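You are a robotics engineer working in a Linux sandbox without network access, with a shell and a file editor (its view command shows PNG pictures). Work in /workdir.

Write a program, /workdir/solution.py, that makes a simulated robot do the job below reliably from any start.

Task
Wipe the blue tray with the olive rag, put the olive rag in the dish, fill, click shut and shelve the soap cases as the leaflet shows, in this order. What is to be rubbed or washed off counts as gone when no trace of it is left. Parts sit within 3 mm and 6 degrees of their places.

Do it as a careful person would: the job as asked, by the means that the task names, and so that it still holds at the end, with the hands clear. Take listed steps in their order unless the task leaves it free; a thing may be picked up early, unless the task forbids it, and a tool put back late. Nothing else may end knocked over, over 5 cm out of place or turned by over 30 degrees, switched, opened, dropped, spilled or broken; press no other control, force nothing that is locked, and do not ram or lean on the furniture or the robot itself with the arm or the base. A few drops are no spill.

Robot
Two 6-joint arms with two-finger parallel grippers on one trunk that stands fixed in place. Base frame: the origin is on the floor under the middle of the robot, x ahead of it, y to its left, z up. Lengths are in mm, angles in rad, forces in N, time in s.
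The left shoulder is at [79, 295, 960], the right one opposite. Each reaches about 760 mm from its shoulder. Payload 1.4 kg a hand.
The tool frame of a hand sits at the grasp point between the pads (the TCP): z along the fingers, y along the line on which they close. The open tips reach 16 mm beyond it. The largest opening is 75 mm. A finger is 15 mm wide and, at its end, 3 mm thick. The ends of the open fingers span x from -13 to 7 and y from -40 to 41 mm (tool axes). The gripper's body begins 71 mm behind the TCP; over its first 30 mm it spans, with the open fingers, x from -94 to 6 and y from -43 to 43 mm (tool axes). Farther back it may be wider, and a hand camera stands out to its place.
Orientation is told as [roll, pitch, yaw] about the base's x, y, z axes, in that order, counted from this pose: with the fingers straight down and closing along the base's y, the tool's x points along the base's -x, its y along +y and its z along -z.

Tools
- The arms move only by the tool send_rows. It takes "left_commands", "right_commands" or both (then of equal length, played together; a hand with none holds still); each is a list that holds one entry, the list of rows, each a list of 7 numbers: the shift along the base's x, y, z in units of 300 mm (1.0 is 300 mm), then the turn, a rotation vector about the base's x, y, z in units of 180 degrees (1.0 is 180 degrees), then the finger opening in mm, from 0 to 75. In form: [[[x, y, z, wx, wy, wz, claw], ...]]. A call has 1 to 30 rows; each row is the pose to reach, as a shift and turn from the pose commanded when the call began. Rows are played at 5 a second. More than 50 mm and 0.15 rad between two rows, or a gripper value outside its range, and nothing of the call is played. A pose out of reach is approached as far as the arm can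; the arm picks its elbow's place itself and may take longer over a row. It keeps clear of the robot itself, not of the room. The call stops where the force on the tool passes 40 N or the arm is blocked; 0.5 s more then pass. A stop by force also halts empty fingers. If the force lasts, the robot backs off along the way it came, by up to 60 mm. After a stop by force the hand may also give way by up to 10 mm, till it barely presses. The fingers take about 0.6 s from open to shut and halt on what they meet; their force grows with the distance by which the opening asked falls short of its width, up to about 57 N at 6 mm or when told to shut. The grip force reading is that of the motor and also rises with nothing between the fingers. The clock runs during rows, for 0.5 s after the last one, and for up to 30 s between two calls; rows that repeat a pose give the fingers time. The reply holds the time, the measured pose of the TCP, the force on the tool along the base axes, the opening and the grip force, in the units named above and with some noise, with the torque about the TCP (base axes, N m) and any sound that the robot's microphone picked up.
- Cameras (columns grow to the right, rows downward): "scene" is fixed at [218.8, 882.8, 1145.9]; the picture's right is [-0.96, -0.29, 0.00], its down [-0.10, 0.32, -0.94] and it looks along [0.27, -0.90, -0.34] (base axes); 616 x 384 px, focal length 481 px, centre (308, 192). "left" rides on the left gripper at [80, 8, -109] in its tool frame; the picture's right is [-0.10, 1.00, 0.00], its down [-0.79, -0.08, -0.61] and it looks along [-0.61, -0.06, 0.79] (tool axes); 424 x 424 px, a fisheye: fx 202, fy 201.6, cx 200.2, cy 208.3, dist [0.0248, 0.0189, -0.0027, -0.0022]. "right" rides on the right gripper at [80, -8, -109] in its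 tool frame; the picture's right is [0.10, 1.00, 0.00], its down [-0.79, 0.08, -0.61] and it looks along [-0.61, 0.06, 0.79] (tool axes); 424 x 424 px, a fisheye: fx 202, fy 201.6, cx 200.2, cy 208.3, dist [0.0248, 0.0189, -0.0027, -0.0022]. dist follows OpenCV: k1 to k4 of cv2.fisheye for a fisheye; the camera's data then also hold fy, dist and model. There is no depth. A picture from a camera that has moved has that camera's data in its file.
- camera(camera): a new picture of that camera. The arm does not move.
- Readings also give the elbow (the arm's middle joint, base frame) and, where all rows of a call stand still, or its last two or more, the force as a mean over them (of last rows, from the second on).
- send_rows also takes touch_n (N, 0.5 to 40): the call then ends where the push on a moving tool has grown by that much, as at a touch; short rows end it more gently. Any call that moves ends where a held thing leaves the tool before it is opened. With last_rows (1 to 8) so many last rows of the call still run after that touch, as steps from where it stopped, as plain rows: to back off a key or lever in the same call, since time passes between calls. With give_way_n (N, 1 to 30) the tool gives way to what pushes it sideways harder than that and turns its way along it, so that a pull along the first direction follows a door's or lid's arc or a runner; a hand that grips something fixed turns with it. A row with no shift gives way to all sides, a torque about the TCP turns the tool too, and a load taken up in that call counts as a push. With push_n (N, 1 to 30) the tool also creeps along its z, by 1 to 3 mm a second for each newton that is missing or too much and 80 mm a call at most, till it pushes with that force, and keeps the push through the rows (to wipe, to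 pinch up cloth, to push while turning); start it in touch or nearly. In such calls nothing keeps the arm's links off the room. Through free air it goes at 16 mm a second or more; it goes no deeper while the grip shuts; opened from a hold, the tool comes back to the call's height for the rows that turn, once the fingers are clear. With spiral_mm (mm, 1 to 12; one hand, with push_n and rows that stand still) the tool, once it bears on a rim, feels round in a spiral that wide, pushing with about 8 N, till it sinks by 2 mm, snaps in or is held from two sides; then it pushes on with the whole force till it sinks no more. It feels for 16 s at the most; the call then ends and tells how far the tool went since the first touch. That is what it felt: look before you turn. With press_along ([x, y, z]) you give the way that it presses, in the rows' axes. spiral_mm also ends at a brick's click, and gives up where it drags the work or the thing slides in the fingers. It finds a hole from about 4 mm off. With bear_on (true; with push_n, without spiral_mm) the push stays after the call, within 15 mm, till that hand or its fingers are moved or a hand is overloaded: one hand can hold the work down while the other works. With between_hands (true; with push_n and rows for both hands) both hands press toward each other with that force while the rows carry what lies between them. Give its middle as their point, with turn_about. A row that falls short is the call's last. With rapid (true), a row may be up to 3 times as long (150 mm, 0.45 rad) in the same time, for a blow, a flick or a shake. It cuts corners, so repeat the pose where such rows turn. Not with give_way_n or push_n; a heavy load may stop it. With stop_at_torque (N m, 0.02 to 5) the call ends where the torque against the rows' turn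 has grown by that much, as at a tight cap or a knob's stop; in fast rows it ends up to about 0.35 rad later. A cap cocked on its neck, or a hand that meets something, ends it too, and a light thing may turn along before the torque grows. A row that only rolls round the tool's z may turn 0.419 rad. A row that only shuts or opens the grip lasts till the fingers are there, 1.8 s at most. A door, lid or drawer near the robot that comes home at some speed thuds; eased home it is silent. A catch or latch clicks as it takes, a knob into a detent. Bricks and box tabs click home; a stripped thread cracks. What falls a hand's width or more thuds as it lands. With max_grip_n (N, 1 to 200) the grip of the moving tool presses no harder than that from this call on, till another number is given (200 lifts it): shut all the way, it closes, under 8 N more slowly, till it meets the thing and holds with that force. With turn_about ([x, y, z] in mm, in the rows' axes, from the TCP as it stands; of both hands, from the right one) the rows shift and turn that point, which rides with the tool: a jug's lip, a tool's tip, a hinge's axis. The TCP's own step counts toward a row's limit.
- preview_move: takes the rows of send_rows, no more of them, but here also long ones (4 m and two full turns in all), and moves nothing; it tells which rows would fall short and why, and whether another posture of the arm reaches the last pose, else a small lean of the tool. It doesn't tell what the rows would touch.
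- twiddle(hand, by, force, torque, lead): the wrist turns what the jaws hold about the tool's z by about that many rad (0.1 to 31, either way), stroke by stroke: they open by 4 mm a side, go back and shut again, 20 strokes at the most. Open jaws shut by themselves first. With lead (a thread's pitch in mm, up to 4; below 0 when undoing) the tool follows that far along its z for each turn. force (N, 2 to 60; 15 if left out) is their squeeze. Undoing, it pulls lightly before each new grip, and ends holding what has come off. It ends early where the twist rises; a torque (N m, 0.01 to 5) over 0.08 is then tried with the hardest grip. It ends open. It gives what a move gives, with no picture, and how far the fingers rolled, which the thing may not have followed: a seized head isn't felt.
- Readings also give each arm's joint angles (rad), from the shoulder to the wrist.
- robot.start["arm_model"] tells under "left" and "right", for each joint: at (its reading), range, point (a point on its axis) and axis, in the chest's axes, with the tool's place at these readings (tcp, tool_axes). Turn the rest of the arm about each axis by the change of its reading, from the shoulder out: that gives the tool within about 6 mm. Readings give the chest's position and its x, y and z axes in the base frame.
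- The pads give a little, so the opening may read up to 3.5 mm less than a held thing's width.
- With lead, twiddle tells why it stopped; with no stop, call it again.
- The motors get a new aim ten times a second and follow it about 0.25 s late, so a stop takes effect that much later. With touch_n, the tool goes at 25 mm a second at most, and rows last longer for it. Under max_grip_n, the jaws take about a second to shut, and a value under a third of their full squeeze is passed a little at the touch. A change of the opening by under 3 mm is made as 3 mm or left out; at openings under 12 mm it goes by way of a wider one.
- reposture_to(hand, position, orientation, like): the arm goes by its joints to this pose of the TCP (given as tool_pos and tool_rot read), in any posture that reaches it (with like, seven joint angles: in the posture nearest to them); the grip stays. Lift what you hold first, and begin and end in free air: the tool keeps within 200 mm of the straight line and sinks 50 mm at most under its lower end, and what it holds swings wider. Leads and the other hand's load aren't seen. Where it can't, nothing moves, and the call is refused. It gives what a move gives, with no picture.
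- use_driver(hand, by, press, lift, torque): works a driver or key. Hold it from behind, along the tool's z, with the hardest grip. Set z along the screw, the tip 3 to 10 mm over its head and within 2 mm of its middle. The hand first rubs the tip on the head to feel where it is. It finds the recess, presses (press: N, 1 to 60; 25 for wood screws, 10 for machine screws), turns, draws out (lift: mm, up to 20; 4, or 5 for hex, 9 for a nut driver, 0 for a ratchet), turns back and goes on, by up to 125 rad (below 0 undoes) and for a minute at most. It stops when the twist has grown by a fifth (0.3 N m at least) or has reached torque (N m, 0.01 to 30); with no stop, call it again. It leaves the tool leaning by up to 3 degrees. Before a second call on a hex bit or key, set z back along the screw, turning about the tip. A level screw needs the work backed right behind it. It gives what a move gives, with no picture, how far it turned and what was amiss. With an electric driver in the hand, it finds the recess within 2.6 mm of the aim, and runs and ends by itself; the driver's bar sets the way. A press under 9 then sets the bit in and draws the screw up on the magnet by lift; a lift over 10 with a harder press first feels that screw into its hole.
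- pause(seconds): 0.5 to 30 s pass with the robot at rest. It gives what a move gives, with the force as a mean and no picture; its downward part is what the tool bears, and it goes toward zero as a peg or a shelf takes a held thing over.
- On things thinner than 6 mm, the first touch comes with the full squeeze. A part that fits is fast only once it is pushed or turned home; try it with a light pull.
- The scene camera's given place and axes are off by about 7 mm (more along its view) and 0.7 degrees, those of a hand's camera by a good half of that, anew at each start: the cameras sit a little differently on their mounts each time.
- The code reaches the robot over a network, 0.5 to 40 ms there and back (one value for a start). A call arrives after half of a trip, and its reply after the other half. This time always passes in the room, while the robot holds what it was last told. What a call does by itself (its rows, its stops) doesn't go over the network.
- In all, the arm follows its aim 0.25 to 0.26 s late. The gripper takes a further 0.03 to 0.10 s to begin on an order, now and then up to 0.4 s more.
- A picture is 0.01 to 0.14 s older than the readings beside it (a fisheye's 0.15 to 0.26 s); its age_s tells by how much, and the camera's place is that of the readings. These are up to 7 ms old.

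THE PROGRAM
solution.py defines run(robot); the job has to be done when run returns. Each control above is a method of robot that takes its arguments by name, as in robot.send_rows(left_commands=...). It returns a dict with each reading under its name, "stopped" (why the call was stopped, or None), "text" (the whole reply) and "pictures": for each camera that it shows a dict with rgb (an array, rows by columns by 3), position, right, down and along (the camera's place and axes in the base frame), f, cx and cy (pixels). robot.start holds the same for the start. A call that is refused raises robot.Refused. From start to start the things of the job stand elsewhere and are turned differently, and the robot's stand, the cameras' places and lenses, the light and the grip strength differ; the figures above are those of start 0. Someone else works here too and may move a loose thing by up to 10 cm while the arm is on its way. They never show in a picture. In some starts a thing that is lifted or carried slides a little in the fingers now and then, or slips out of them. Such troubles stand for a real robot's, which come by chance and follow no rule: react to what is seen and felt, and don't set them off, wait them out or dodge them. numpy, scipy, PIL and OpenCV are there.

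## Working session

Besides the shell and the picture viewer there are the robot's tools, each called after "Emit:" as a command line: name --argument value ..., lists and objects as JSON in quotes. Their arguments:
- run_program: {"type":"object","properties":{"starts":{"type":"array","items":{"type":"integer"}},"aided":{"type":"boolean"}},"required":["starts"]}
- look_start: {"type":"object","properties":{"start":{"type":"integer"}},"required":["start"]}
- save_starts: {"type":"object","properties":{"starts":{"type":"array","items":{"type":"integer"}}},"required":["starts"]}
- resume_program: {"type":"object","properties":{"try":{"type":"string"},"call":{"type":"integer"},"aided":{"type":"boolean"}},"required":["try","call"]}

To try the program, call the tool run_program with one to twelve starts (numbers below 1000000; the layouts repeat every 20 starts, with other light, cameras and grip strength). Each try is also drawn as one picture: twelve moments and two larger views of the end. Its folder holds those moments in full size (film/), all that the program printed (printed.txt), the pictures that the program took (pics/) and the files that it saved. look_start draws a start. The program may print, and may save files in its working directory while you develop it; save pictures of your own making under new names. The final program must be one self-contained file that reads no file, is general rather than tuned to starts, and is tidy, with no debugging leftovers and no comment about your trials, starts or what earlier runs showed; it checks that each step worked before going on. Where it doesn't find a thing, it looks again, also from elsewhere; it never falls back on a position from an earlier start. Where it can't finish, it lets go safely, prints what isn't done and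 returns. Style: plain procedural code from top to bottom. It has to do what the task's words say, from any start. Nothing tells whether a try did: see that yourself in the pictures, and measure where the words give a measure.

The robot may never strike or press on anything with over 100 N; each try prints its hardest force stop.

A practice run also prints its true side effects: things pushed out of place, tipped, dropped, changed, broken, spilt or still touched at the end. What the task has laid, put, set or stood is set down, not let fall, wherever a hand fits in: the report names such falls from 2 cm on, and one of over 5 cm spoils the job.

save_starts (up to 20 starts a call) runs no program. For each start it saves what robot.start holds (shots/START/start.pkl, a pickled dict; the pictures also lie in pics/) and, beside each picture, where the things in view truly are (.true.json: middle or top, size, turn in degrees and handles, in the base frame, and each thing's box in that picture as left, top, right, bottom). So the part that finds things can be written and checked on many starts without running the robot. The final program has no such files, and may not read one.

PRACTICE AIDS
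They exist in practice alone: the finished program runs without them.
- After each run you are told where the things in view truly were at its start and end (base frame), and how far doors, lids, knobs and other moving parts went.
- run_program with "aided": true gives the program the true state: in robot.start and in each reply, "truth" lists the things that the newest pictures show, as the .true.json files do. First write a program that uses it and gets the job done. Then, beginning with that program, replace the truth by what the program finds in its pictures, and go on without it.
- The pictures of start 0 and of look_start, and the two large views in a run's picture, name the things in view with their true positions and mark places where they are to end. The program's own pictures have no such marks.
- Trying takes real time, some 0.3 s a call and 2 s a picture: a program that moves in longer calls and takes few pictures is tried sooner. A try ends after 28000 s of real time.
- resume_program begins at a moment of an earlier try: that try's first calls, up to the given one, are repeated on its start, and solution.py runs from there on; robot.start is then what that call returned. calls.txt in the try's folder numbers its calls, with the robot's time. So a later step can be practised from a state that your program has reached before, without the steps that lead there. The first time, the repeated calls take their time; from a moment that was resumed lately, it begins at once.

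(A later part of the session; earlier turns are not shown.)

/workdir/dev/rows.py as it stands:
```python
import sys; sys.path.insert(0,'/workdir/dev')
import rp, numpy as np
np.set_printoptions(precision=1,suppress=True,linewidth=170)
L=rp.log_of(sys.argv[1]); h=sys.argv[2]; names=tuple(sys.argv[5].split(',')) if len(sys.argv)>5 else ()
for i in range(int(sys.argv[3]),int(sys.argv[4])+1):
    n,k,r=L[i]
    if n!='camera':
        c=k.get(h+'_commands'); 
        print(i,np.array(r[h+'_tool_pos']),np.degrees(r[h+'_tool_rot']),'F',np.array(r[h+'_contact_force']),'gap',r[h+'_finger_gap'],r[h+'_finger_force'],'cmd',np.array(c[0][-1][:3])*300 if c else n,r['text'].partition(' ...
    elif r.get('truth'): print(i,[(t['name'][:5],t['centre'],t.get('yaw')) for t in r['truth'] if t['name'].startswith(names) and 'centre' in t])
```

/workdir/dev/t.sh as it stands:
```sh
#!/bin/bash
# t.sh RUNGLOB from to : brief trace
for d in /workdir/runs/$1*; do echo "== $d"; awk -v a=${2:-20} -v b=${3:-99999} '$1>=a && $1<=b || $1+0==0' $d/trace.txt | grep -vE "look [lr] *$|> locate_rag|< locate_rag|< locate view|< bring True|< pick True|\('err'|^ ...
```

```bash
cd /workdir; cat src/c_see.py
```

```text
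# ---------------------------------------------------------------- shapes

def ring(half_length, half_width, radius, z):
    arc = np.linspace(0, np.pi / 2, 7)
    corner = np.c_[half_length - radius * (1 - np.cos(arc)), half_width - radius * (1 - np.sin(arc)),
                   np.full(7, z)]
    return np.vstack([corner, corner[::-1] * [-1, 1, 1], corner * [-1, -1, 1], corner[::-1] * [1, -1, 1]])


def solid(half_length, half_width, radius, profile):
    """Corners of a rounded box; its profile lists (inset, height)."""
    return np.vstack([ring(half_length - inset, half_width - inset, max(radius - inset, 1), z)
                      for inset, z in profile])


def fillet(width, height, z):
    return [(width * (1 - np.cos(a)), z - height * (1 - np.sin(a))) for a in np.linspace(0, np.pi / 2, 5)]


def part(points, colour, noise=0.3):
    return SimpleNamespace(points=points, colour=colour, noise=noise)


SOAP_FOR = {"blue": "white", "pink": "yellow", "green": "purple"}
SHELF_TOP = 36.0
SHELF_PLACE = {"blue": 105.0, "pink": 0.0, "green": -105.0}
TRAY_FLOOR, TRAY_RIM, LID_SEAT = 2.6, 16.0, 10.0
WIDTH = {"tray": 56, "soap": 38, "lid": 56, "case": 56}
TRAY = solid(44.0, 28.1, 17.2, fillet(6.2, -6, 0.2) + [(0, 9.2), (3.0, 15.2)])
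CASE_FOOT = solid(44.25, 28.2, 17.2, fillet(4.8, -6, 0) + [(0, 8.0), (3.4, 15.4)])
SOAP = solid(32.05, 19.15, 13.4, fillet(3.5, -6.3, 0.8) + fillet(4.1, 6.0, 20.2))
LID = solid(43.95, 28.05, 17.0, [(0, 0)] + fillet(6.1, 6.7, 23.6))
EMBLEM = np.array([(18.35 * np.cos(a), 12.05 * np.sin(a), 23.6) for a in np.arange(32) * np.pi / 16])
DISH = solid(100, 85, 30, [(4, 0), (0, 28)])
SHELF_PLATE = solid(60, 170, 2, [(0, SHELF_TOP - 6), (0, SHELF_TOP)])
# Edges of the two open fingers as the left camera sees them (tool frame); the right is their mirror.
FINGERS = (np.array([[9.9, -59.8, -64.8], [10.8, -59.1, -56.3], [9.3, -43.5, -14.3], [8.2, -39.4, 13.5],
                     [6.4, -37.7, 15.9], [-3.9, -37.5, 15.3], [-18.6, -37.4, -2.2], [-43.5, -37.5, -39.4]]),
           np.array([[-37.8, 37.6, -34.2], [-16.7, 37.5, 0.4], [-3.6, 37.4, 15.1], [6.4, 37.7, 15.9],
                     [9.1, 39.2, 12.0], [9.6, 43.6, -15.0], [10.2, 52.8, -38.5], [10.9, 57.8, -52.7],
                     [9.5, 59.0, -66.3]]))
CONTRAST = {"blue": (-1, 0, 1), "pink": (1, -1, 0), "green": (-1, 1, 0),
            "yellow": (0.5, 0.5, -1), "purple": (0.3, -1, 0.7)}
# Ranges of hue (degrees), saturation and value, where the table's grey has the value 100.
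COLOURS = {"blue": (200, 240, 0.3, 1, 50, 400), "pink": (318, 358, 0.3, 1, 60, 400),
           "green": (120, 165, 0.36, 1, 40, 400), "yellow": (32, 58, 0.4, 1, 112, 400),
           "purple": (255, 300, 0.17, 1, 70, 400), "white": (0, 360, 0, 0.22, 148, 400),
           "olive": (35, 80, 0.24, 1, 25, 112)}
# Spreads of a thing's pose, in its own frame: what it may do between pictures, and after a mishap.
RESTING = np.array([0.25, 0.25, 0.01, 0.0002, 0.0002, 0.002])
HELD = np.array([0.4, 0.1, 0.4, 0.002, 0.008, 0.002])
NUDGED = np.array([5, 5, 0.01, 0.0002, 0.0002, 0.12])
SLIPPED = np.array([5, 0.7, 5, 0.03, 0.12, 0.03])
ANYWHERE = np.array([80, 80, 0, 0, 0, 0.2])
TUMBLED = np.array([6, 6, 6, 0.15, 0.15, 0.15])


def set_up_things():
    shapes = {"shelf": ("shelf", None, SHELF_PLATE, [
        part(ring(46.85, 32.55, 10.8, SHELF_TOP - 0.5) + [0, y, 0], colour)
        for colour, y in SHELF_PLACE.items()]),
        "dish": ("dish", "white", DISH, [part(DISH, "white", noise=1.5)])}
    for number, (colour, soap) in enumerate(SOAP_FOR.items()):
        shapes[colour + " tray"] = ("tray", colour, TRAY, [part(TRAY, colour)])
        shapes[soap + " soap"] = ("soap", soap, SOAP, [part(SOAP, soap)])
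        shapes[f"lid {number + 1}"] = ("lid", "yellow", LID, [part(EMBLEM, "yellow", noise=0.5), part(LID, "white")])
    for number, (name, (kind, colour, hull, parts)) in enumerate(shapes.items()):
        job.things[name] = SimpleNamespace(name=name, kind=kind, colour=colour, hull=hull, parts=parts,
                                           pose=None, hand=None, lost=True, fallen=False,
                                           rows=48 + 6 * number + np.arange(6))
    job.cov = np.eye(48 + 6 * len(shapes))


def becomes_case(tray):
    up = [0, 0, LID_SEAT]
    tray.kind, tray.hull = "case", np.vstack([CASE_FOOT, LID + up])
    tray.parts = [part(EMBLEM + up, "yellow", noise=0.5), part(LID + up, "white"), part(CASE_FOOT, tray.colour)]


def where(thing):
    return tool_now(thing.hand) @ thing.pose if thing.hand else thing.pose


def is_laid(thing):
    """Whether this is a soap that lies in a tray."""
    return thing.kind == "soap" and not thing.hand and thing.pose[2, 3] > TABLE + 1


def assume(thing, place, spread, hand=None):
    """Start a thing's estimate afresh, on the table or (with hand) in that tool's frame."""
    thing.pose, thing.hand = place, hand
    job.cov[thing.rows] = job.cov[:, thing.rows] = 0
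    loosen(thing, spread)


def loosen(thing, spread):
    job.cov[thing.rows, thing.rows] += np.square(spread)


def known_things(but=()):
    left_out = [thing.name for thing in but]
    return [thing for thing in job.things.values() if thing.pose is not None and thing.name not in left_out]


# ---------------------------------------------------------------- pictures

def project(view, points):
    """Pixels of points given in the frame of a fisheye camera."""
    radius = np.hypot(points[..., 0], points[..., 1]) + 1e-9
    angle = np.arctan2(radius, points[..., 2])
    scale = angle * np.polyval([*view.lens["dist"][::-1], 1], angle ** 2) / radius
    return (points[..., :2] * scale[..., None] * [view.lens["f"], view.lens["fy"]]
            + [view.lens["cx"], view.lens["cy"]])


def camera_now(view):
    arm = job.arms[view.hand]
    return correction(arm, view.angles)[0] @ view.read @ arm.mount


def take_view(hand, picture=None):
    """A picture in colours relative to the table's, with what the gripper leaves free of it."""
    arm = job.arms[hand]
    if picture is None:
        come_to_rest(hand)
        picture = job.robot.camera(camera=hand)["pictures"][hand]
    read = pose(picture["position"])
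    read[:3, :3] = Rotation.from_matrix(np.c_[picture["right"], picture["down"], picture["along"]]).as_matrix()
    view = SimpleNamespace(hand=hand, lens=picture, read=read, angles=arm.angles, gap=arm.gap,
                           in_tool=inverse(arm.read) @ read, rgb=np.float32(picture["rgb"]))
    rows, columns = np.indices(view.rgb.shape[:2])
    view.free = np.uint8((np.hypot(columns - picture["cx"], rows - picture["cy"]) < 218)
                         & ((rows < 275) | (np.abs(columns - picture["cx"]) > 140)))
    view.free[[0, -1]] = view.free[:, [0, -1]] = 0
    for finger in finger_edges(view):
        pixels = project(view, carry(inverse(view.in_tool @ arm.mount), finger))
        pixels = np.vstack([pixels, pixels[[-1, 0]] * [1, 0] + [0, 300]])
        cv2.fillPoly(view.free, [np.int32(np.round(pixels))], 0)
    if arm.gain is None:
        top, valid = from_above(view, TABLE, (360, 700, -500, 500), 8)
        arm.gain = np.float32(100 / np.median(top[valid], axis=0))
    view.rgb *= arm.gain
    view.contrast = {colour: view.rgb @ np.float32(weights) for colour, weights in CONTRAST.items()}
    view.contrast["white"] = view.rgb
    view.rag = cv2.morphologyEx(np.uint8(has_colour(cv2.blur(view.rgb, (5, 5)), "olive")),
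                                cv2.MORPH_OPEN, np.ones((7, 7))) > 0
    return view


def finger_edges(view):
    closed = (75 - view.gap) / 2
    return [(finger + [0, way * closed, 0]) * [1, SIDE[view.hand], 1] for finger, way in zip(FINGERS, (1, -1))]


def sample(image, pixels, method=cv2.INTER_LINEAR):
    pixels = np.float32(pixels)
    return cv2.remap(image, pixels[..., 0], pixels[..., 1], method, borderMode=cv2.BORDER_REPLICATE)


def from_above(view, z, box, size):
    """The picture laid on a level plane: rows run along x, columns along y, size mm each."""
    x, y = np.mgrid[box[0]:box[1]:size, box[2]:box[3]:size]
    return laid_on(view, np.stack([x, y, np.full(x.shape, z)], axis=-1))


def laid_on(view, points):
    """Colours at a grid of points, and which of them the camera sees well."""
    camera = camera_now(view)
    pixels = project(view, carry(inverse(camera), points))
    steep = camera[2, 3] - points[..., 2] > 0.3 * np.linalg.norm(points - camera[:3, 3], axis=-1)
    return sample(view.rgb, pixels), (sample(view.free, pixels, cv2.INTER_NEAREST) > 0) & steep


def has_colour(rgb, colour):
    hsv = cv2.cvtColor(np.float32(rgb), cv2.COLOR_RGB2HSV)
    return np.all((hsv >= COLOURS[colour][::2]) & (hsv <= COLOURS[colour][1::2]), axis=-1)


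def along_edges(view, starts, ends, spacing=2.5):
    """Evenly spread points on edges in the camera's frame, their pixels and the normals there."""
    lengths = np.linalg.norm(project(view, ends) - project(view, starts), axis=1) + 1e-9
    passed = np.r_[0, np.cumsum(lengths)]
    stops = np.arange(0.5, max(passed[-1] / spacing, 1)) * min(spacing, passed[-1])
    edge = np.searchsorted(passed, stops) - 1
    points = starts[edge] + (ends - starts)[edge] * ((stops - passed[edge]) / lengths[edge])[:, None]
    pixels = project(view, points)
    tangents = project(view, points + 0.01 * (ends - starts)[edge]) - pixels
    normals = tangents[:, ::-1] * [1, -1] / (np.linalg.norm(tangents, axis=1)[:, None] + 1e-12)
    return points, pixels, normals


def silhouette(view, corners):
    """Outline of a convex body whose corners are given in the camera's frame."""
    middle = corners.mean(axis=0) / np.linalg.norm(corners.mean(axis=0))
    across = np.cross([0, 1, 0.01], middle)
    plane = corners @ np.c_[across, np.cross(middle, across)] / np.maximum(corners @ middle, 1)[:, None]
    hull = cv2.convexHull(np.float32(1000 * plane), returnPoints=False)[:, 0]
    return along_edges(view, corners[hull], corners[np.roll(hull, -1)])


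def area_of(view, corners):
    """The mask of the pixels that a convex body covers."""
    outline = silhouette(view, carry(inverse(camera_now(view)), corners))[1]
    return cv2.fillPoly(np.zeros_like(view.free), [np.int32(np.round(outline))], 1)


def edge_response(image, pixels, normals, reach, line=False):
    """How strongly the image falls off, peaks (a line) or changes colour, at half-pixel steps along normals."""
    offsets = np.arange(-reach - 3, reach + 3.1, 0.5)
    spots = pixels[:, None] + normals[:, None] * offsets[:, None]
    aside = (normals[:, ::-1] * [1, -1])[:, None]
    values = sum(sample(image, spots + way * aside, cv2.INTER_CUBIC) for way in (-1, 0, 1)) / 3
    values = (values[:, :-2] + values[:, 1:-1] + values[:, 2:]) / 3
    if line:
        return values[:, 5:-5] - (values[:, :-10] + values[:, 10:]) / 2
    fall = values[:, 4:-6] - values[:, 6:-4]
    return fall if fall.ndim == 2 else np.sqrt(np.mean(fall ** 2, axis=2))


def nearest_edges(response, expected, width):
    """Offsets (pixels) and strengths of the response's peaks near the expected offsets."""
    offsets = (np.arange(response.shape[1]) - response.shape[1] // 2)[1:-1] / 2
    left, middle, right = response[:, :-2], response[:, 1:-1], response[:, 2:]
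    nearness = np.exp(-0.5 * ((offsets - np.reshape(expected, (-1, 1))) / width) ** 2)
    peaks = np.where((middle >= left) & (middle >= right), middle, 0)
    best = np.arange(len(response)), np.argmax(peaks * nearness, axis=1)
    bend = np.minimum(left[best] - 2 * middle[best] + right[best], -1e-6)
    return offsets[best[1]] + np.clip(0.25 * (left[best] - right[best]) / bend, -0.3, 0.3), peaks[best]


def best_shift(response, normals, reach):
    """Offsets along the normals for the shift of a whole outline that meets the most edges."""
    shifts = np.mgrid[-reach:reach + 0.1, -reach:reach + 0.1].reshape(2, -1).T
    shifts = shifts[np.linalg.norm(shifts, axis=1) <= reach]
    steps = np.int32(np.round(2 * shifts @ normals.T)) + response.shape[1] // 2
    broad = cv2.dilate(np.float32(np.sqrt(np.clip(response, 0, 40))), np.ones((1, 3)))
    scores = broad[np.arange(len(normals)), steps].sum(axis=1)
    return normals @ shifts[np.argmax(scores * (1 - 0.15 * np.sum(shifts ** 2, axis=1) / reach ** 2))]


def misfit(view, points, targets, normals):
    """Distances of points (camera frame) from their edges, and how a twist changes them."""
    pixels = project(view, points)
    slopes = np.stack([np.sum((project(view, points + 0.01 * axis) - pixels) * normals, axis=1) / 0.01
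                       for axis in np.eye(3)], axis=1)
    return np.sum((pixels - targets) * normals, axis=1), np.hstack([slopes, np.cross(points, slopes)])


def find_mount(views):
    """How a hand camera sits on its mount, from where it sees the fingers."""
    arm, twist = job.arms[views[0].hand], np.zeros(6)
    prior = np.diag(np.array([3.5] * 3 + [0.005] * 3) ** -2.0)
    for reach in (14, 10, 6, 3, 2, 2, 2):
        information, pull = prior.copy(), prior @ twist
        for view in views:
            edges = [carry(inverse(view.in_tool @ from_twist(twist)), finger) for finger in finger_edges(view)]
            points, pixels, normals = along_edges(view, np.vstack([edge[:-1] for edge in edges]),
                                                  np.vstack([edge[1:] for edge in edges]))
            normals *= SIDE[view.hand]
            darkness = -np.minimum(view.rgb.max(axis=2), 110 if reach > 2 else 255)
            response = edge_response(darkness, pixels, normals, reach + 1)
            expected = best_shift(response, normals, reach) if reach == 14 else 0
            offsets, strengths = nearest_edges(response, expected, max(reach / 3, 1.5))
            slopes = -misfit(view, points, pixels, normals)[1]
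            weights = (strengths > 5) / (1 + (offsets / (0.3 * reach)) ** 2) / (0.3 * reach) ** 2
            information += slopes.T @ (slopes * weights[:, None])
            pull -= slopes.T @ (weights * offsets)
        twist -= np.linalg.solve(information, pull)
    arm.mount = from_twist(twist)


# ---------------------------------------------------------------- filter

def relative_motion(view, things):
    """For each thing its pose in the camera's frame, and the twist there per error of the state."""
    to_camera = inverse(camera_now(view))
    tools, slopes = {}, {}
    for hand, arm in job.arms.items():
        fix, twists = correction(arm, arm.angles)
        tools[hand] = fix @ arm.read
        slopes[hand] = np.zeros((6, len(job.cov)))
        slopes[hand][:, arm.rows] = adjoint(to_camera) @ twists
    result = {}
    for thing in things:
        seen = to_camera @ (tools[thing.hand] @ thing.pose if thing.hand else thing.pose)
        motion = slopes[thing.hand] - slopes[view.hand] if thing.hand else -slopes[view.hand]
        motion[:, thing.rows] = adjoint(seen)
        result[thing.name] = seen, motion
    return result


def is_exposed(thing, points):
    """Which points of a thing can't be behind a tray's rim, or in the dish's own shadow."""
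< truncated lines 294-317 >
... if thing.kind == "shelf":
                over_rail = abs(inverse(seen)[1, 3]) > 150
                usable &= -points @ seen[:3, 2] > (0.6 if over_rail else 0.3) * np.linalg.norm(points, axis=1)
            if usable.sum() < 8:
                continue
            points, pixels, normals, own = points[usable], pixels[usable], normals[usable], own[usable]
            reach, expected = 2, 0
            if search:
                slopes = misfit(view, points, pixels, normals)[1] @ motion
                reach = int(np.clip(3 * np.sqrt(np.sum(slopes @ job.cov * slopes, axis=1).mean()), 4, 18))
            response = edge_response(view.contrast[piece.colour], pixels, normals, reach + 2, thing.kind == "shelf")
            if search:
                expected = best_shift(response, normals, reach)
            offsets, strengths = nearest_edges(response, expected, 2.0 if search else 1.5)
            shaded = (own[:, 2] < 7) & (not thing.hand)
            noise = np.hypot(0.33, piece.noise * view.lens["f"] / distance) * (1 + 0.7 * shaded)
            found.append(SimpleNamespace(thing=thing, own=own, targets=pixels + offsets[:, None] * normals,
                                         normals=normals, noise=noise,
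                                         sharp=strengths > (5 if piece.colour == "white" else 3)))
        cv2.fillPoly(free, [np.int32(np.round(silhouette(view, carry(seen, thing.hull))[1]))], 0)
    return found


def snapshot():
    return ({hand: arm.error.copy() for hand, arm in job.arms.items()},
            {thing.name: thing.pose for thing in known_things()}, job.cov.copy())


def restore(saved, change=None):
    """Put the state back to a snapshot, plus a change."""
    change = np.zeros(len(job.cov)) if change is None else change
    for hand, error in saved[0].items():
        job.arms[hand].error = error + change[job.arms[hand].rows]
    for name, place in saved[1].items():
        job.things[name].pose = place @ from_twist(change[job.things[name].rows])
    job.cov = saved[2].copy()


def fit(view, things):
    """Iterated Kalman update; gives for each thing in view the share of its outline that fits."""
    saved, change = snapshot(), np.zeros(len(job.cov))
    prior, shares = np.linalg.inv(job.cov), {}
    for slack in (6, 2, 1, 1):
        edges = measure(view, things, search=slack == 6)
        for _ in range(2):
            placed = relative_motion(view, things)
            information, pull, shares = prior.copy(), prior @ change, {}
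            for edge in edges:
                seen, motion = placed[edge.thing.name]
                errors, slopes = misfit(view, carry(seen, edge.own), edge.targets, edge.normals)
                weights = edge.sharp / (1 + (errors / (1.5 * edge.noise * slack)) ** 2) ** (1 + (slack == 1))
                weights *= min(0.5, 25 / len(errors)) / (edge.noise ** 2 * slack)
                information += motion.T @ (slopes.T @ (slopes * weights[:, None])) @ motion
                pull += motion.T @ (slopes.T @ (weights * errors))
                shares.setdefault(edge.thing.name, []).extend(edge.sharp & (np.abs(errors) < 2.2 * edge.noise))
            change -= np.linalg.solve(information, pull)
            restore(saved, change)
    covariance = np.linalg.inv(information)
    job.cov = (covariance + covariance.T) / 2
    return {name: np.mean(fits) for name, fits in shares.items() if len(fits) >= (80 if name == "shelf" else 16)}


# ---------------------------------------------------------------- finding things

SEARCH_BOX = (240, 900, -640, 640)
# For each kind: the height at which to seek its colour, and the least and most area (mm2).
BLOB = {"tray": (9, 2800, 8500), "soap": (13, 900, 4800), "lid": (24, 300, 1150),
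        "case": (34, 300, 1500), "dish": (16, 14000, 50000), "rag": (5, 2500, 45000)}
# Turns (degrees) from a patch's long side at which a thing is sought, and with them leans for a fallen one.
TURNS = (0, 23, -23, 90, 45, -45, 68, -68)
LEANS = ([(turn, (0, 0, 0)) for turn in TURNS]
         + [(turn, lean) for turn in TURNS[:3] for lean in ((0.4, 0, 0), (-0.4, 0, 0), (0, 0.35, 0), (0, -0.35, 0))]
         + [(0, (np.pi / 2, 0, 0)), (0, (-np.pi / 2, 0, 0))])


def blobs(view, colour, kind, floor=TABLE, bodies=()):
    """Patches of a colour on a floor, beside these bodies, as (x, y, yaw, outline), largest first."""
    height, least, most = BLOB[kind]
    top, valid = from_above(view, floor + height, SEARCH_BOX, 2)
    mask = cv2.morphologyEx(np.uint8(has_colour(top, colour) & valid), cv2.MORPH_CLOSE, np.ones((2, 2)))
    eye = camera_now(view)[:3, 3]
    for corners in bodies:
        shadow = eye + (corners - eye) * (eye[2] - floor - height) / (eye[2] - corners[:, 2:])
        hull = cv2.convexHull(np.int32(np.round((shadow[:, :2] - SEARCH_BOX[::2])[:, ::-1] / 2)))
        cv2.polylines(cv2.fillConvexPoly(mask, hull, 0), [hull], True, 0, 2)
    mask = cv2.morphologyEx(mask, cv2.MORPH_OPEN, np.ones((3, 3)))
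    result = []
    for contour in sorted(cv2.findContours(mask, cv2.RETR_EXTERNAL, cv2.CHAIN_APPROX_NONE)[0],
                          key=cv2.contourArea, reverse=True):
        outline = np.float32(2 * contour[:, 0, ::-1] + SEARCH_BOX[::2] - 2)
        if least < cv2.contourArea(cv2.convexHull(outline)) < most:
            (x, y), (length, width), angle = cv2.minAreaRect(outline)
            result.append((x, y, half_turn((angle + 90 * (width > length)) * DEG), outline))
    return result


def shelf_guesses(view):
    """The pose at which the shelf's three outlines best match lines of their colours."""
    box = (420, 800, -340, 340)
    top, valid = from_above(view, TABLE + SHELF_TOP, box, 2)
    lines = {}
    for colour in SHELF_PLACE:
        contrast = top @ np.float32(CONTRAST[colour])
        peak = cv2.morphologyEx(cv2.blur(contrast, (2, 2)), cv2.MORPH_TOPHAT, np.ones((7, 7)))
        lines[colour] = cv2.dilate(np.float32(np.clip(peak, 0, 14) * valid), np.ones((2, 2)))
    best = (0, None)
    for yaw in np.arange(-30, 31, 2) * DEG:
        score = 0
        for piece in job.things["shelf"].parts:
            kernel = np.zeros((121, 161), np.float32)
            outline = carry(flat(0, 0, yaw), piece.points)[:, 1::-1] / 2 + [80, 60]
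            cv2.polylines(kernel, [np.int32(np.round(outline))], True, 1)
            score = score + cv2.filter2D(lines[piece.colour], -1, kernel / kernel.sum(),
                                         borderType=cv2.BORDER_CONSTANT)
        row, column = np.unravel_index(np.argmax(score), score.shape)
        if score[row, column] > best[0]:
            best = (score[row, column], (box[0] + 2 * row - 2, box[2] + 2 * column - 2, yaw))
    return [best[1]] if best[0] > 18 else []


def stands_out(view, thing):
    """Whether a thing's colour fills its outline, as far as its contents let it, and ends there."""
    if thing.kind == "shelf" or thing.hand:
        return True
    piece = thing.parts[0]
    inside = area_of(view, carry(thing.pose, piece.points))
    around = cv2.dilate(inside, np.ones((11, 11))) > cv2.dilate(inside, np.ones((5, 5)))
    coloured, free = has_colour(view.rgb, piece.colour), view.free > 0
    if thing.kind == "dish":
        return is_unprinted(view, inside) and np.sum(coloured & free & around) < 0.25 * np.sum(free & around)
    return (np.sum(coloured & free & inside) > (0.1 if thing.kind == "tray" else 0.3) * inside.sum()
            and np.sum((coloured | ~free) & around) < 0.3 * around.sum())


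def is_itself(view, thing, last):
    """Shut cases are alike but for the strip of tray below the lid; where that isn't seen, the place must tell."""
    if thing.kind != "case" or thing.hand:
        return True
    _, lid, foot = (area_of(view, carry(thing.pose, piece.points)) for piece in thing.parts)
    strip = (foot & view.free) > lid
    if strip.sum() >= 25:
        contrast, colour = max((np.median(view.contrast[colour][strip]), colour) for colour in SOAP_FOR)
        if contrast > 0.25 * np.median(view.rgb[strip]):
            return colour == thing.colour
    return np.linalg.norm((thing.pose - last)[:3, 3]) < 25


def is_unprinted(view, area):
    """Whether most of an area is seen, and shows no print as the leaflet does."""
    dark = cv2.morphologyEx(cv2.blur(view.rgb.max(axis=2), (2, 2)), cv2.MORPH_BLACKHAT, np.ones((7, 7))) > 20
    bare = cv2.erode(area & view.free & ~view.rag, np.ones((7, 7)))
    return np.sum(area & view.free) > 0.55 * area.sum() and np.sum(dark & bare) < 0.05 * area.sum()


def resting_height(thing, x, y):
    """The height of what a thing at this place would stand on."""
    for other in known_things(but=[thing]):
        own = np.abs(carry(inverse(where(other)), (x, y, TABLE)))
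        if other.kind == "shelf" and own[0] < 60 and own[1] < 165:
            return TABLE + SHELF_TOP
        if other.kind == "tray" and thing.kind == "soap" and own[0] < 16 and own[1] < 12:
            return TABLE + TRAY_FLOOR
    return TABLE


def lies_well(thing):
    """Whether a thing lies level on the table, on the shelf or in a tray."""
    x, y, z = thing.pose[:3, 3]
    return tilt_of(thing.pose) < 5 * DEG and abs(z - resting_height(thing, x, y)) < 4.5


def spots_for(view, thing, floor):
    """Patches of a thing's colour that no other thing explains, the nearest to its last place first."""
    colour = thing.parts[0].colour
    bodies = [carry(other.pose, piece.points) for other in known_things(but=[thing]) for piece in other.parts
              if piece.colour == colour and not (other.lost or other.hand or other.kind == "shelf" or is_laid(other))]
    spots = blobs(view, colour, thing.kind, floor, bodies if thing.fallen else [])
    if thing.kind == "tray":
        spots += blobs(view, SOAP_FOR[thing.colour], "soap", floor)
    spots = [spot[:3] for spot in spots
             if all(np.linalg.norm(body.mean(axis=0)[:2] - spot[:2]) > 30 for body in bodies)]
    last = (0, 0) if thing.pose is None else thing.pose[:2, 3]
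    return sorted(spots, key=lambda spot: np.linalg.norm(np.subtract(last, spot[:2])))


def guesses_for(view, thing):
    """Poses and spreads from which to seek a thing's outline."""
    if thing.hand:
        return [(thing.pose @ pose((0, 0, slide), (0, pitch, 0)), SLIPPED)
                for pitch in (0, 0.25, -0.25, 0.5, -0.5) for slide in (0, -8, -16, -24, 8)]
    guesses = [] if thing.pose is None else [(thing.pose, NUDGED)]
    if thing.kind == "shelf":
        return guesses + [(flat(*spot), NUDGED) for spot in shelf_guesses(view)]
    for floor in [TABLE] + (thing.fallen or thing.kind == "case") * [TABLE + SHELF_TOP]:
        for x, y, yaw in spots_for(view, thing, floor):
            z = resting_height(thing, x, y)
            if abs(z - floor) < 5:
                guesses += [(flat(x, y, yaw + turn * DEG, z), NUDGED) for turn in TURNS]
    for floor in thing.fallen * [TABLE + 8, TABLE + 24, TABLE + 42]:
        for x, y, yaw in spots_for(view, thing, floor)[:1]:
            if np.linalg.norm(camera_now(view)[:3, 3] - (x, y, floor)) < 300:
                guesses += [(flat(x, y, yaw + turn * DEG, floor) @ pose(turn=lean), TUMBLED) for turn, lean in LEANS]
    return guesses


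def find(view, thing, least):
    """Seek a pose at which more than this share of a thing's outline fits; None if there is none."""
    saved, was, best = snapshot(), thing.pose, None
    for guess, spread in guesses_for(view, thing):
        assume(thing, guess, spread, thing.hand)
        share = fit(view, [thing]).get(thing.name, 0) - 0.08 * (spread is TUMBLED)
        if share > least and stands_out(view, thing) and is_itself(view, thing, was):
            best, least = (thing.pose, spread if thing.hand else spread + ANYWHERE), share
        restore(saved)
        thing.pose = was
        if best and least > 0.85:
            break
    return best


def realign(view, sightings):
    """Put it down to the arm's readings that all these things are seen out of their places."""
    rows = job.arms[view.hand].rows
    job.cov[rows, rows] += (ARM_SPREAD / 2) ** 2
    errors, slopes = [], []
    for name, (seen, motion) in relative_motion(view, [job.things[name] for name in sightings]).items():
        target = project(view, sightings[name][0][:3, 3])
        error, slope = misfit(view, np.tile(seen[:3, 3], (2, 1)), target, np.eye(2))
        errors.extend(error)
        slopes.extend(slope @ motion)
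    errors, slopes, weights = np.array(errors), np.array(slopes), np.full(len(errors), 0.1)
    for _ in range(8):
        change = -np.linalg.solve(np.linalg.inv(job.cov) + slopes.T * weights @ slopes, slopes.T * weights @ errors)
        weights = 1 / (2 + (errors + slopes @ change) ** 2)
    restore(snapshot(), change)


def update(view, realigned=False):
    """Feed a picture to the filter, and seek in it the things that are not where expected."""
    for thing in known_things():
        loosen(thing, HELD if thing.hand else RESTING * (0.2 if thing.kind == "shelf" else 1))
    saved, trusted = snapshot(), [thing for thing in known_things() if not thing.lost]
    view.shares = shares = fit(view, trusted)
    doubtful = [thing for thing in job.things.values()
                if thing.lost or shares.get(thing.name, 1) < (0.8 if thing.hand else 0.75)]
    if not doubtful:
        return view
    restore(saved)
    fit(view, known_things(but=doubtful))
    fresh = {}
    for thing in sorted(doubtful, key=lambda each: each.kind == "soap"):
        least = 0.6 if thing.kind in ("lid", "case") else 0.68
        found = find(view, thing, max(least, shares.get(thing.name, 0) + 0.12))
        thing.lost = not found and shares.get(thing.name, 0) < 0.4
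        if found:
            fresh[thing.name] = found
            assume(thing, *found, thing.hand)
    sightings = relative_motion(view, [thing for thing in trusted
                                       if thing.name in shares and not thing.lost and not thing.hand])
    restore(saved)
    shifted = fresh.keys() & sightings
    if not realigned and ("shelf" in shifted or len(shifted) >= max(3, len(sightings) / 3)):
        realign(view, sightings)
        for thing in doubtful:
            thing.lost = thing.name not in shares
        return update(view, True)
    for name, found in fresh.items():
        assume(job.things[name], *found, job.things[name].hand)
    for thing in known_things():
        bed_down(thing)
    view.shares = fit(view, [thing for thing in known_things() if not thing.lost])
    return view


def bed_down(thing):
    """Put a thing that is seen to lie well exactly on what is under it."""
    x, y, z = thing.pose[:3, 3]
    floor = resting_height(thing, x, y)
    if not thing.hand and lies_well(thing) and (abs(z - floor) > 1 or tilt_of(thing.pose) > DEG):
        assume(thing, flat(x, y, yaw_of(thing.pose), floor), NUDGED)


def look(hand):
    return update(take_view(hand))


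def sees(view, *things):
    return all(view.shares.get(thing.name, 0) >= 0.55 for thing in things)
```

```bash
cd /workdir; dev/t.sh 027_start107 275 382 | cut -c1-150 | head -30; cd dev; python3 rows.py 027_start107 right 322 340 2>&1 | cut -c1-130 | grep -v '\[\]'; python3 rows.py 027_start107 left 322 340 2>&1 | cut -c1-130 | grep -v '\[\]' | awk '{print}' | head -20; sed -n 80,140p hook.py | cut -c1-200; ls /workdir/dev | tr '\n' ' '
```

```text
== /workdir/runs/027_start107
 277 > bring green tray [left tilt 20 x -3 cost 12 head -5>-45] 
 279 REPLY send_rows stopped in row 1 (left hand): the held thing left the tool; the commanded pose is now the measured one ['stopped in row 1 (left h
 286 < bring False
 286 > locate green tray
 289 > best_spot green tray 
 289 < best_spot [449. -98. 740. 0. 0. -45.] 117.85
 289 > pick green tray [left tilt 20 x -3 cost 12 head -5>-45]
 304 > bring green tray [left tilt 20 x -3 cost 12 head -5>-45] 
 314 vs goal [ 2.1 -0.5 7.7 -0.1 -0.3 0.2] gap 55.4
 315 > let_go green tray
 322 lies at [449.1 -98.7 740. 0. 0. -45.1]
 322 > best_spot green tray 
 322 < best_spot [ 481. -406. 740. 0. 0. -30.] 81.00
 322 > move_to_free_spot purple soap 
 322 > best_spot purple soap 
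 322 < best_spot [ 497. -406. 740. 0. 0. -30.] inf
 322 > drag purple soap
 341 look r green:0.74 JUMP purple soap:[16.9 9.2 0. 0. -0. 24.6]
 341 > soap_offset green tray
 341 < soap_offset inf
 341 TRUE soap in tray [205.8 -14.4] 750.0 48.0 seen [206.1 -13.1]
 341 > stage green tray
 341 > pick purple soap [right tilt 15 x -3 cost 5 head 3>-45]
 345 look r JUMP purple soap:[10.5 -1.7 0. -0. -0. -0.3]
 357 > bring purple soap [right tilt 15 x -3 cost 5 head 3>-45] green tray
 371 vs goal [-0.6 -0.1 7.8 -0.1 -0.6 -0.2] gap 37.4
 371 > let_go purple soap
 377 lies at [450.1 -99.1 742.6 0. -0. -43.3]
 377 > soap_offset green tray
323 [ 309.2 -412.3  953.9] [-3.8 -6.  -0.4] F [-0.7  0.  -0.1] gap 49.7 0.1 cmd send_rows 
324 [ 309.2 -412.3  953.9] [-3.8 -6.  -0.4] F [-0.1  0.7 -0.3] gap 49.7 0.1 cmd send_rows 
325 [ 680.9 -251.8  846.7] [ -2.  -42.9  13.5] F [-3.7 -1.6  0.3] gap 74.9 0.1 cmd [ 371.1  164.  -113.2] 
326 [ 680.9 -251.8  846.7] [ -2.  -42.9  13.5] F [-3.1 -0.1  1.4] gap 74.9 0.1 cmd pause 
328 [ 681.5 -252.9  847.5] [ -2.1 -43.1  13.5] F [ 1.6 -0.8  0.1] gap 74.9 0.0 cmd [ 0.7 -3.2  6.1] 
329 [ 681.6 -252.6  847.5] [ -2.2 -43.1  13.5] F [ 1.2 -0.6  1. ] gap 71.6 0.0 cmd [0. 0. 0.] 
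330 [ 691.9 -255.3  798.1] [ -2.1 -42.8  13.3] F [-2.5  0.6  0.4] gap 71.6 0.0 cmd [ 13.5  -4.3 -53. ] 
331 [ 690.2 -254.8  794.4] [ -2.3 -42.7  13.6] F [0.5 0.5 0.2] gap 71.6 0.1 cmd [-4.1  0.4 -0.2] 
332 [ 690.3 -254.2  794.3] [ -2.3 -42.7  13.6] F [-1.5  0.6 -0.1] gap 71.6 0.1 cmd [-0.2  0.9  0.8] 
333 [ 691.8 -254.5  795.8] [ -2.5 -43.1  13.6] F [ 0.  -1.   0.4] gap 38.9 11.4 cmd [0. 0. 0.] 
334 [ 571.5 -255.4  791.9] [ -2.2 -43.   13.9] F [1.2 0.7 0.3] gap 38.5 10.0 cmd [-121.9   -0.7    0.1] 
335 [ 571.7 -255.7  791.4] [ -2.2 -43.   13.8] F [0.3 0.1 0. ] gap 38.5 9.5 cmd [ 3.2  0.1 -2.6] 
336 [ 571.6 -255.4  791.5] [ -2.2 -43.   13.9] F [0.4 0.2 0.6] gap 71.6 0.1 cmd [0. 0. 0.] 
337 [ 570.2 -255.4  838.2] [ -2.1 -42.5  13.8] F [-0.2  0.5 -1.3] gap 71.6 0.1 cmd [ 2.6  0.1 56.7] 
338 [ 569.6 -255.5  836.9] [ -2.  -42.3  13.8] F [-0.4 -0.6  0.1] gap 71.6 0.0 cmd [ -3.9  -0.1 -10.4] 
339 [ 569.5 -255.5  836.9] [ -2.  -42.3  13.8] F [-0.7  0.1 -1. ] gap 74.5 0.1 cmd [0. 0. 0.] 
340 [ 569.5 -255.5  836.9] [ -2.  -42.3  13.8] F [-0.7 -0.4  0.1] gap 74.5 0.1 cmd pause 
323 [ 442.2 -104.3  882. ] [ -3.1 -23.2 -45.9] F [-0.8  1.8  0. ] gap 68.4 0.1 cmd [-5.7  7.6 50.3] 
324 [310.2 406.7 953. ] [-0.4 -4.  -0.6] F [-1.5 -0.6 -1.8] gap 68.4 0.0 cmd [-130.   512.6   73.3] 
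325 [310.2 406.7 953. ] [-0.4 -4.  -0.6] F [-1.3 -1.9 -1.2] gap 68.4 0.1 cmd send_rows 
326 [310.2 406.7 953. ] [-0.4 -4.  -0.6] F [-2.  -1.  -0.4] gap 68.4 0.0 cmd pause 
328 [310.2 406.7 953. ] [-0.4 -4.  -0.6] F [-2.  -1.  -0.8] gap 68.4 0.0 cmd send_rows 
329 [310.2 406.7 953. ] [-0.4 -4.  -0.6] F [-1.9 -1.4 -1.1] gap 68.4 0.1 cmd send_rows 
330 [310.2 406.7 953. ] [-0.4 -4.  -0.6] F [-0.9 -1.9 -0.1] gap 68.4 0.1 cmd send_rows 
331 [310.2 406.7 953. ] [-0.4 -4.  -0.6] F [-1.2 -1.6 -1.6] gap 68.4 0.0 cmd send_rows 
332 [310.2 406.7 953. ] [-0.4 -4.  -0.6] F [-1.5 -1.4 -0.1] gap 68.4 0.2 cmd send_rows 
333 [310.2 406.7 953. ] [-0.4 -4.  -0.6] F [-0.7 -1.7 -0.8] gap 68.4 0.0 cmd send_rows 
334 [310.2 406.7 953. ] [-0.4 -4.  -0.6] F [-1.6 -0.5 -1.4] gap 68.4 0.1 cmd send_rows 
335 [310.2 406.7 953. ] [-0.4 -4.  -0.6] F [-1.8 -1.2 -0.6] gap 68.4 0.0 cmd send_rows 
336 [310.2 406.7 953. ] [-0.4 -4.  -0.6] F [-2.  -0.1 -0.1] gap 68.4 0.0 cmd send_rows 
337 [310.2 406.7 953. ] [-0.4 -4.  -0.6] F [-1.6 -1.8 -0.6] gap 68.4 0.1 cmd send_rows 
338 [310.2 406.7 953. ] [-0.4 -4.  -0.6] F [-1.  -1.2 -1. ] gap 68.4 0.0 cmd send_rows 
339 [310.2 406.7 953. ] [-0.4 -4.  -0.6] F [-0.5 -0.9 -1. ] gap 68.4 0.1 cmd send_rows 
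340 [310.2 406.7 953. ] [-0.4 -4.  -0.6] F [-2.3 -0.8 -0.5] gap 68.4 0.1 cmd pause 
_traced("bring", lambda t, p, g, b: t.hand and say("vs goal", show(inverse(turned_toward(g(), p.end)) @ where(t)), "gap", job.arms[t.hand].gap))
_traced("let_go", lambda t: say("lies at", show(t.pose)))
def _true_rel(tray):
    a, b = truth_of(tray), truth_of(soap_for(tray))
    if a and b: say("TRUE soap in tray", carry(inverse(flat(*a["centre"][:2], yaw_of(tray.pose))), b["centre"])[:2], b["centre"][2], b["yaw"] - a["yaw"], "seen", (inverse(tray.pose) @ where(soap_for(t
_traced("lid_gap", lambda l, t: say("LID vs seat", show(inverse(turned_toward(lid_seat(t), yaw_of(where(l)))) @ where(l))))
_traced("soap_offset", _true_rel)
def _true_shelf(case):
    a = truth_of(case)
    say("SHELF seen", show(inverse(shelf_place(case.colour)) @ case.pose)[[0, 1, 5]], "true", a and (a["centre"], a["yaw"]))
_traced("shelf_offset", _true_shelf)
def _resume(robot):
    job.robot = robot; set_up_things()
    arms, ths, cov, job.wiped = _pk.loads(RESUME)
    job.arms = {k: SimpleNamespace(**v) for k, v in arms.items()}
    for k in list(job.things):
        if k not in ths: del job.things[k]; continue
        if ths[k]["kind"] == "case": becomes_case(job.things[k])
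        vars(job.things[k]).update(ths[k])
    job.cov = np.float64(cov) + np.diag(np.diag(cov)) * 1e-6
    for h, p in robot.start["pictures"].items(): update(take_view(h, p))
    go_on()
_run = run
def run(robot):
    t0 = _tm.process_time()
    try: (_resume if "RESUME" in globals() else _run)(_Rob(robot))
    except Exception: say(_tb.format_exc()); print(_tb.format_exc()[-400:])
    finally:
        say("cpu", _tm.process_time() - t0)
        try: report()
        except Exception: pass
        _pk.dump(_LOG, open("log.pkl", "wb")); _pk.dump(_STATES, open("states.pkl", "wb"))
ae2.py ae3.py ae4.py ae5.py ae6.py ae7.py ae_E.npy ae_all.pkl armerr.py ba.py ba2.py ba3.py bias.py c.sh cal.sh chaos.py cmp.py collect.py dig.py ed.py err.py errdata.pkl explib.py far.py fc.py fing.pkl fing.py floors.py fr.py fr2.py fr3.py fr4.py fric.py geo.py hook.py kin.py lay.py ldb.py lint.py mk.sh o1 o2 ov.py pics.py ps.pkl replay.py res.py rows.py rp.py shapefit.py shb.py sheet.py shelf1.py shelf2.py sink.py spb.py st.py stiff.py surv.py surv2.py t.sh t1.py t2.py t3.py t4.py t5.py t6.py t7.py util.py vis.py why.py x1.py x2.py x3.py zoom.py 
```

```bash
cd /workdir; cp -r src src_bak7; cd src; cat a_base.py b_arm.py c_see.py d_plan.py e_handle.py f_job.py > ../solution.py; cd ..; python3 -m py_compile solution.py; python3 dev/lint.py; grep -nE "truth|open\(|pickle|say\(|print\(" solution.py
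```

```text
unused ['run']
1939 lines
1001:def footprint(thing):
1007:    return distance_to(job.things["shelf"], carry(where(thing), footprint(thing))).min()
1014:    core = carry(thing.pose, 0.7 * footprint(thing))
1077:    ignored, outlines = contents_and_base(thing), placed_points(spots, footprint(thing))
1096:    room, core_room = (room_around(placed_points(sweeps @ raised(start, 10), share * footprint(thing)),
1189:    return carry(thing.pose, footprint(thing)) if thing else np.zeros((0, 3))
1439:    room = np.minimum(room_around(placed_points(spots, footprint(thing)), ()).min(axis=-1),
1765:        cost += 100 * (room_around(placed_points(places, footprint(tray)), obstacles).min(axis=-1) < 8)
1814:        gap = carry(where(lid), footprint(lid))[:, 2].max() - TABLE - LID_SEAT
1935:        print("The job is done.")
1937:        print(f"Stopped: {trouble}. Not done: " + "; ".join(step[0] for step in steps) + ".")
```

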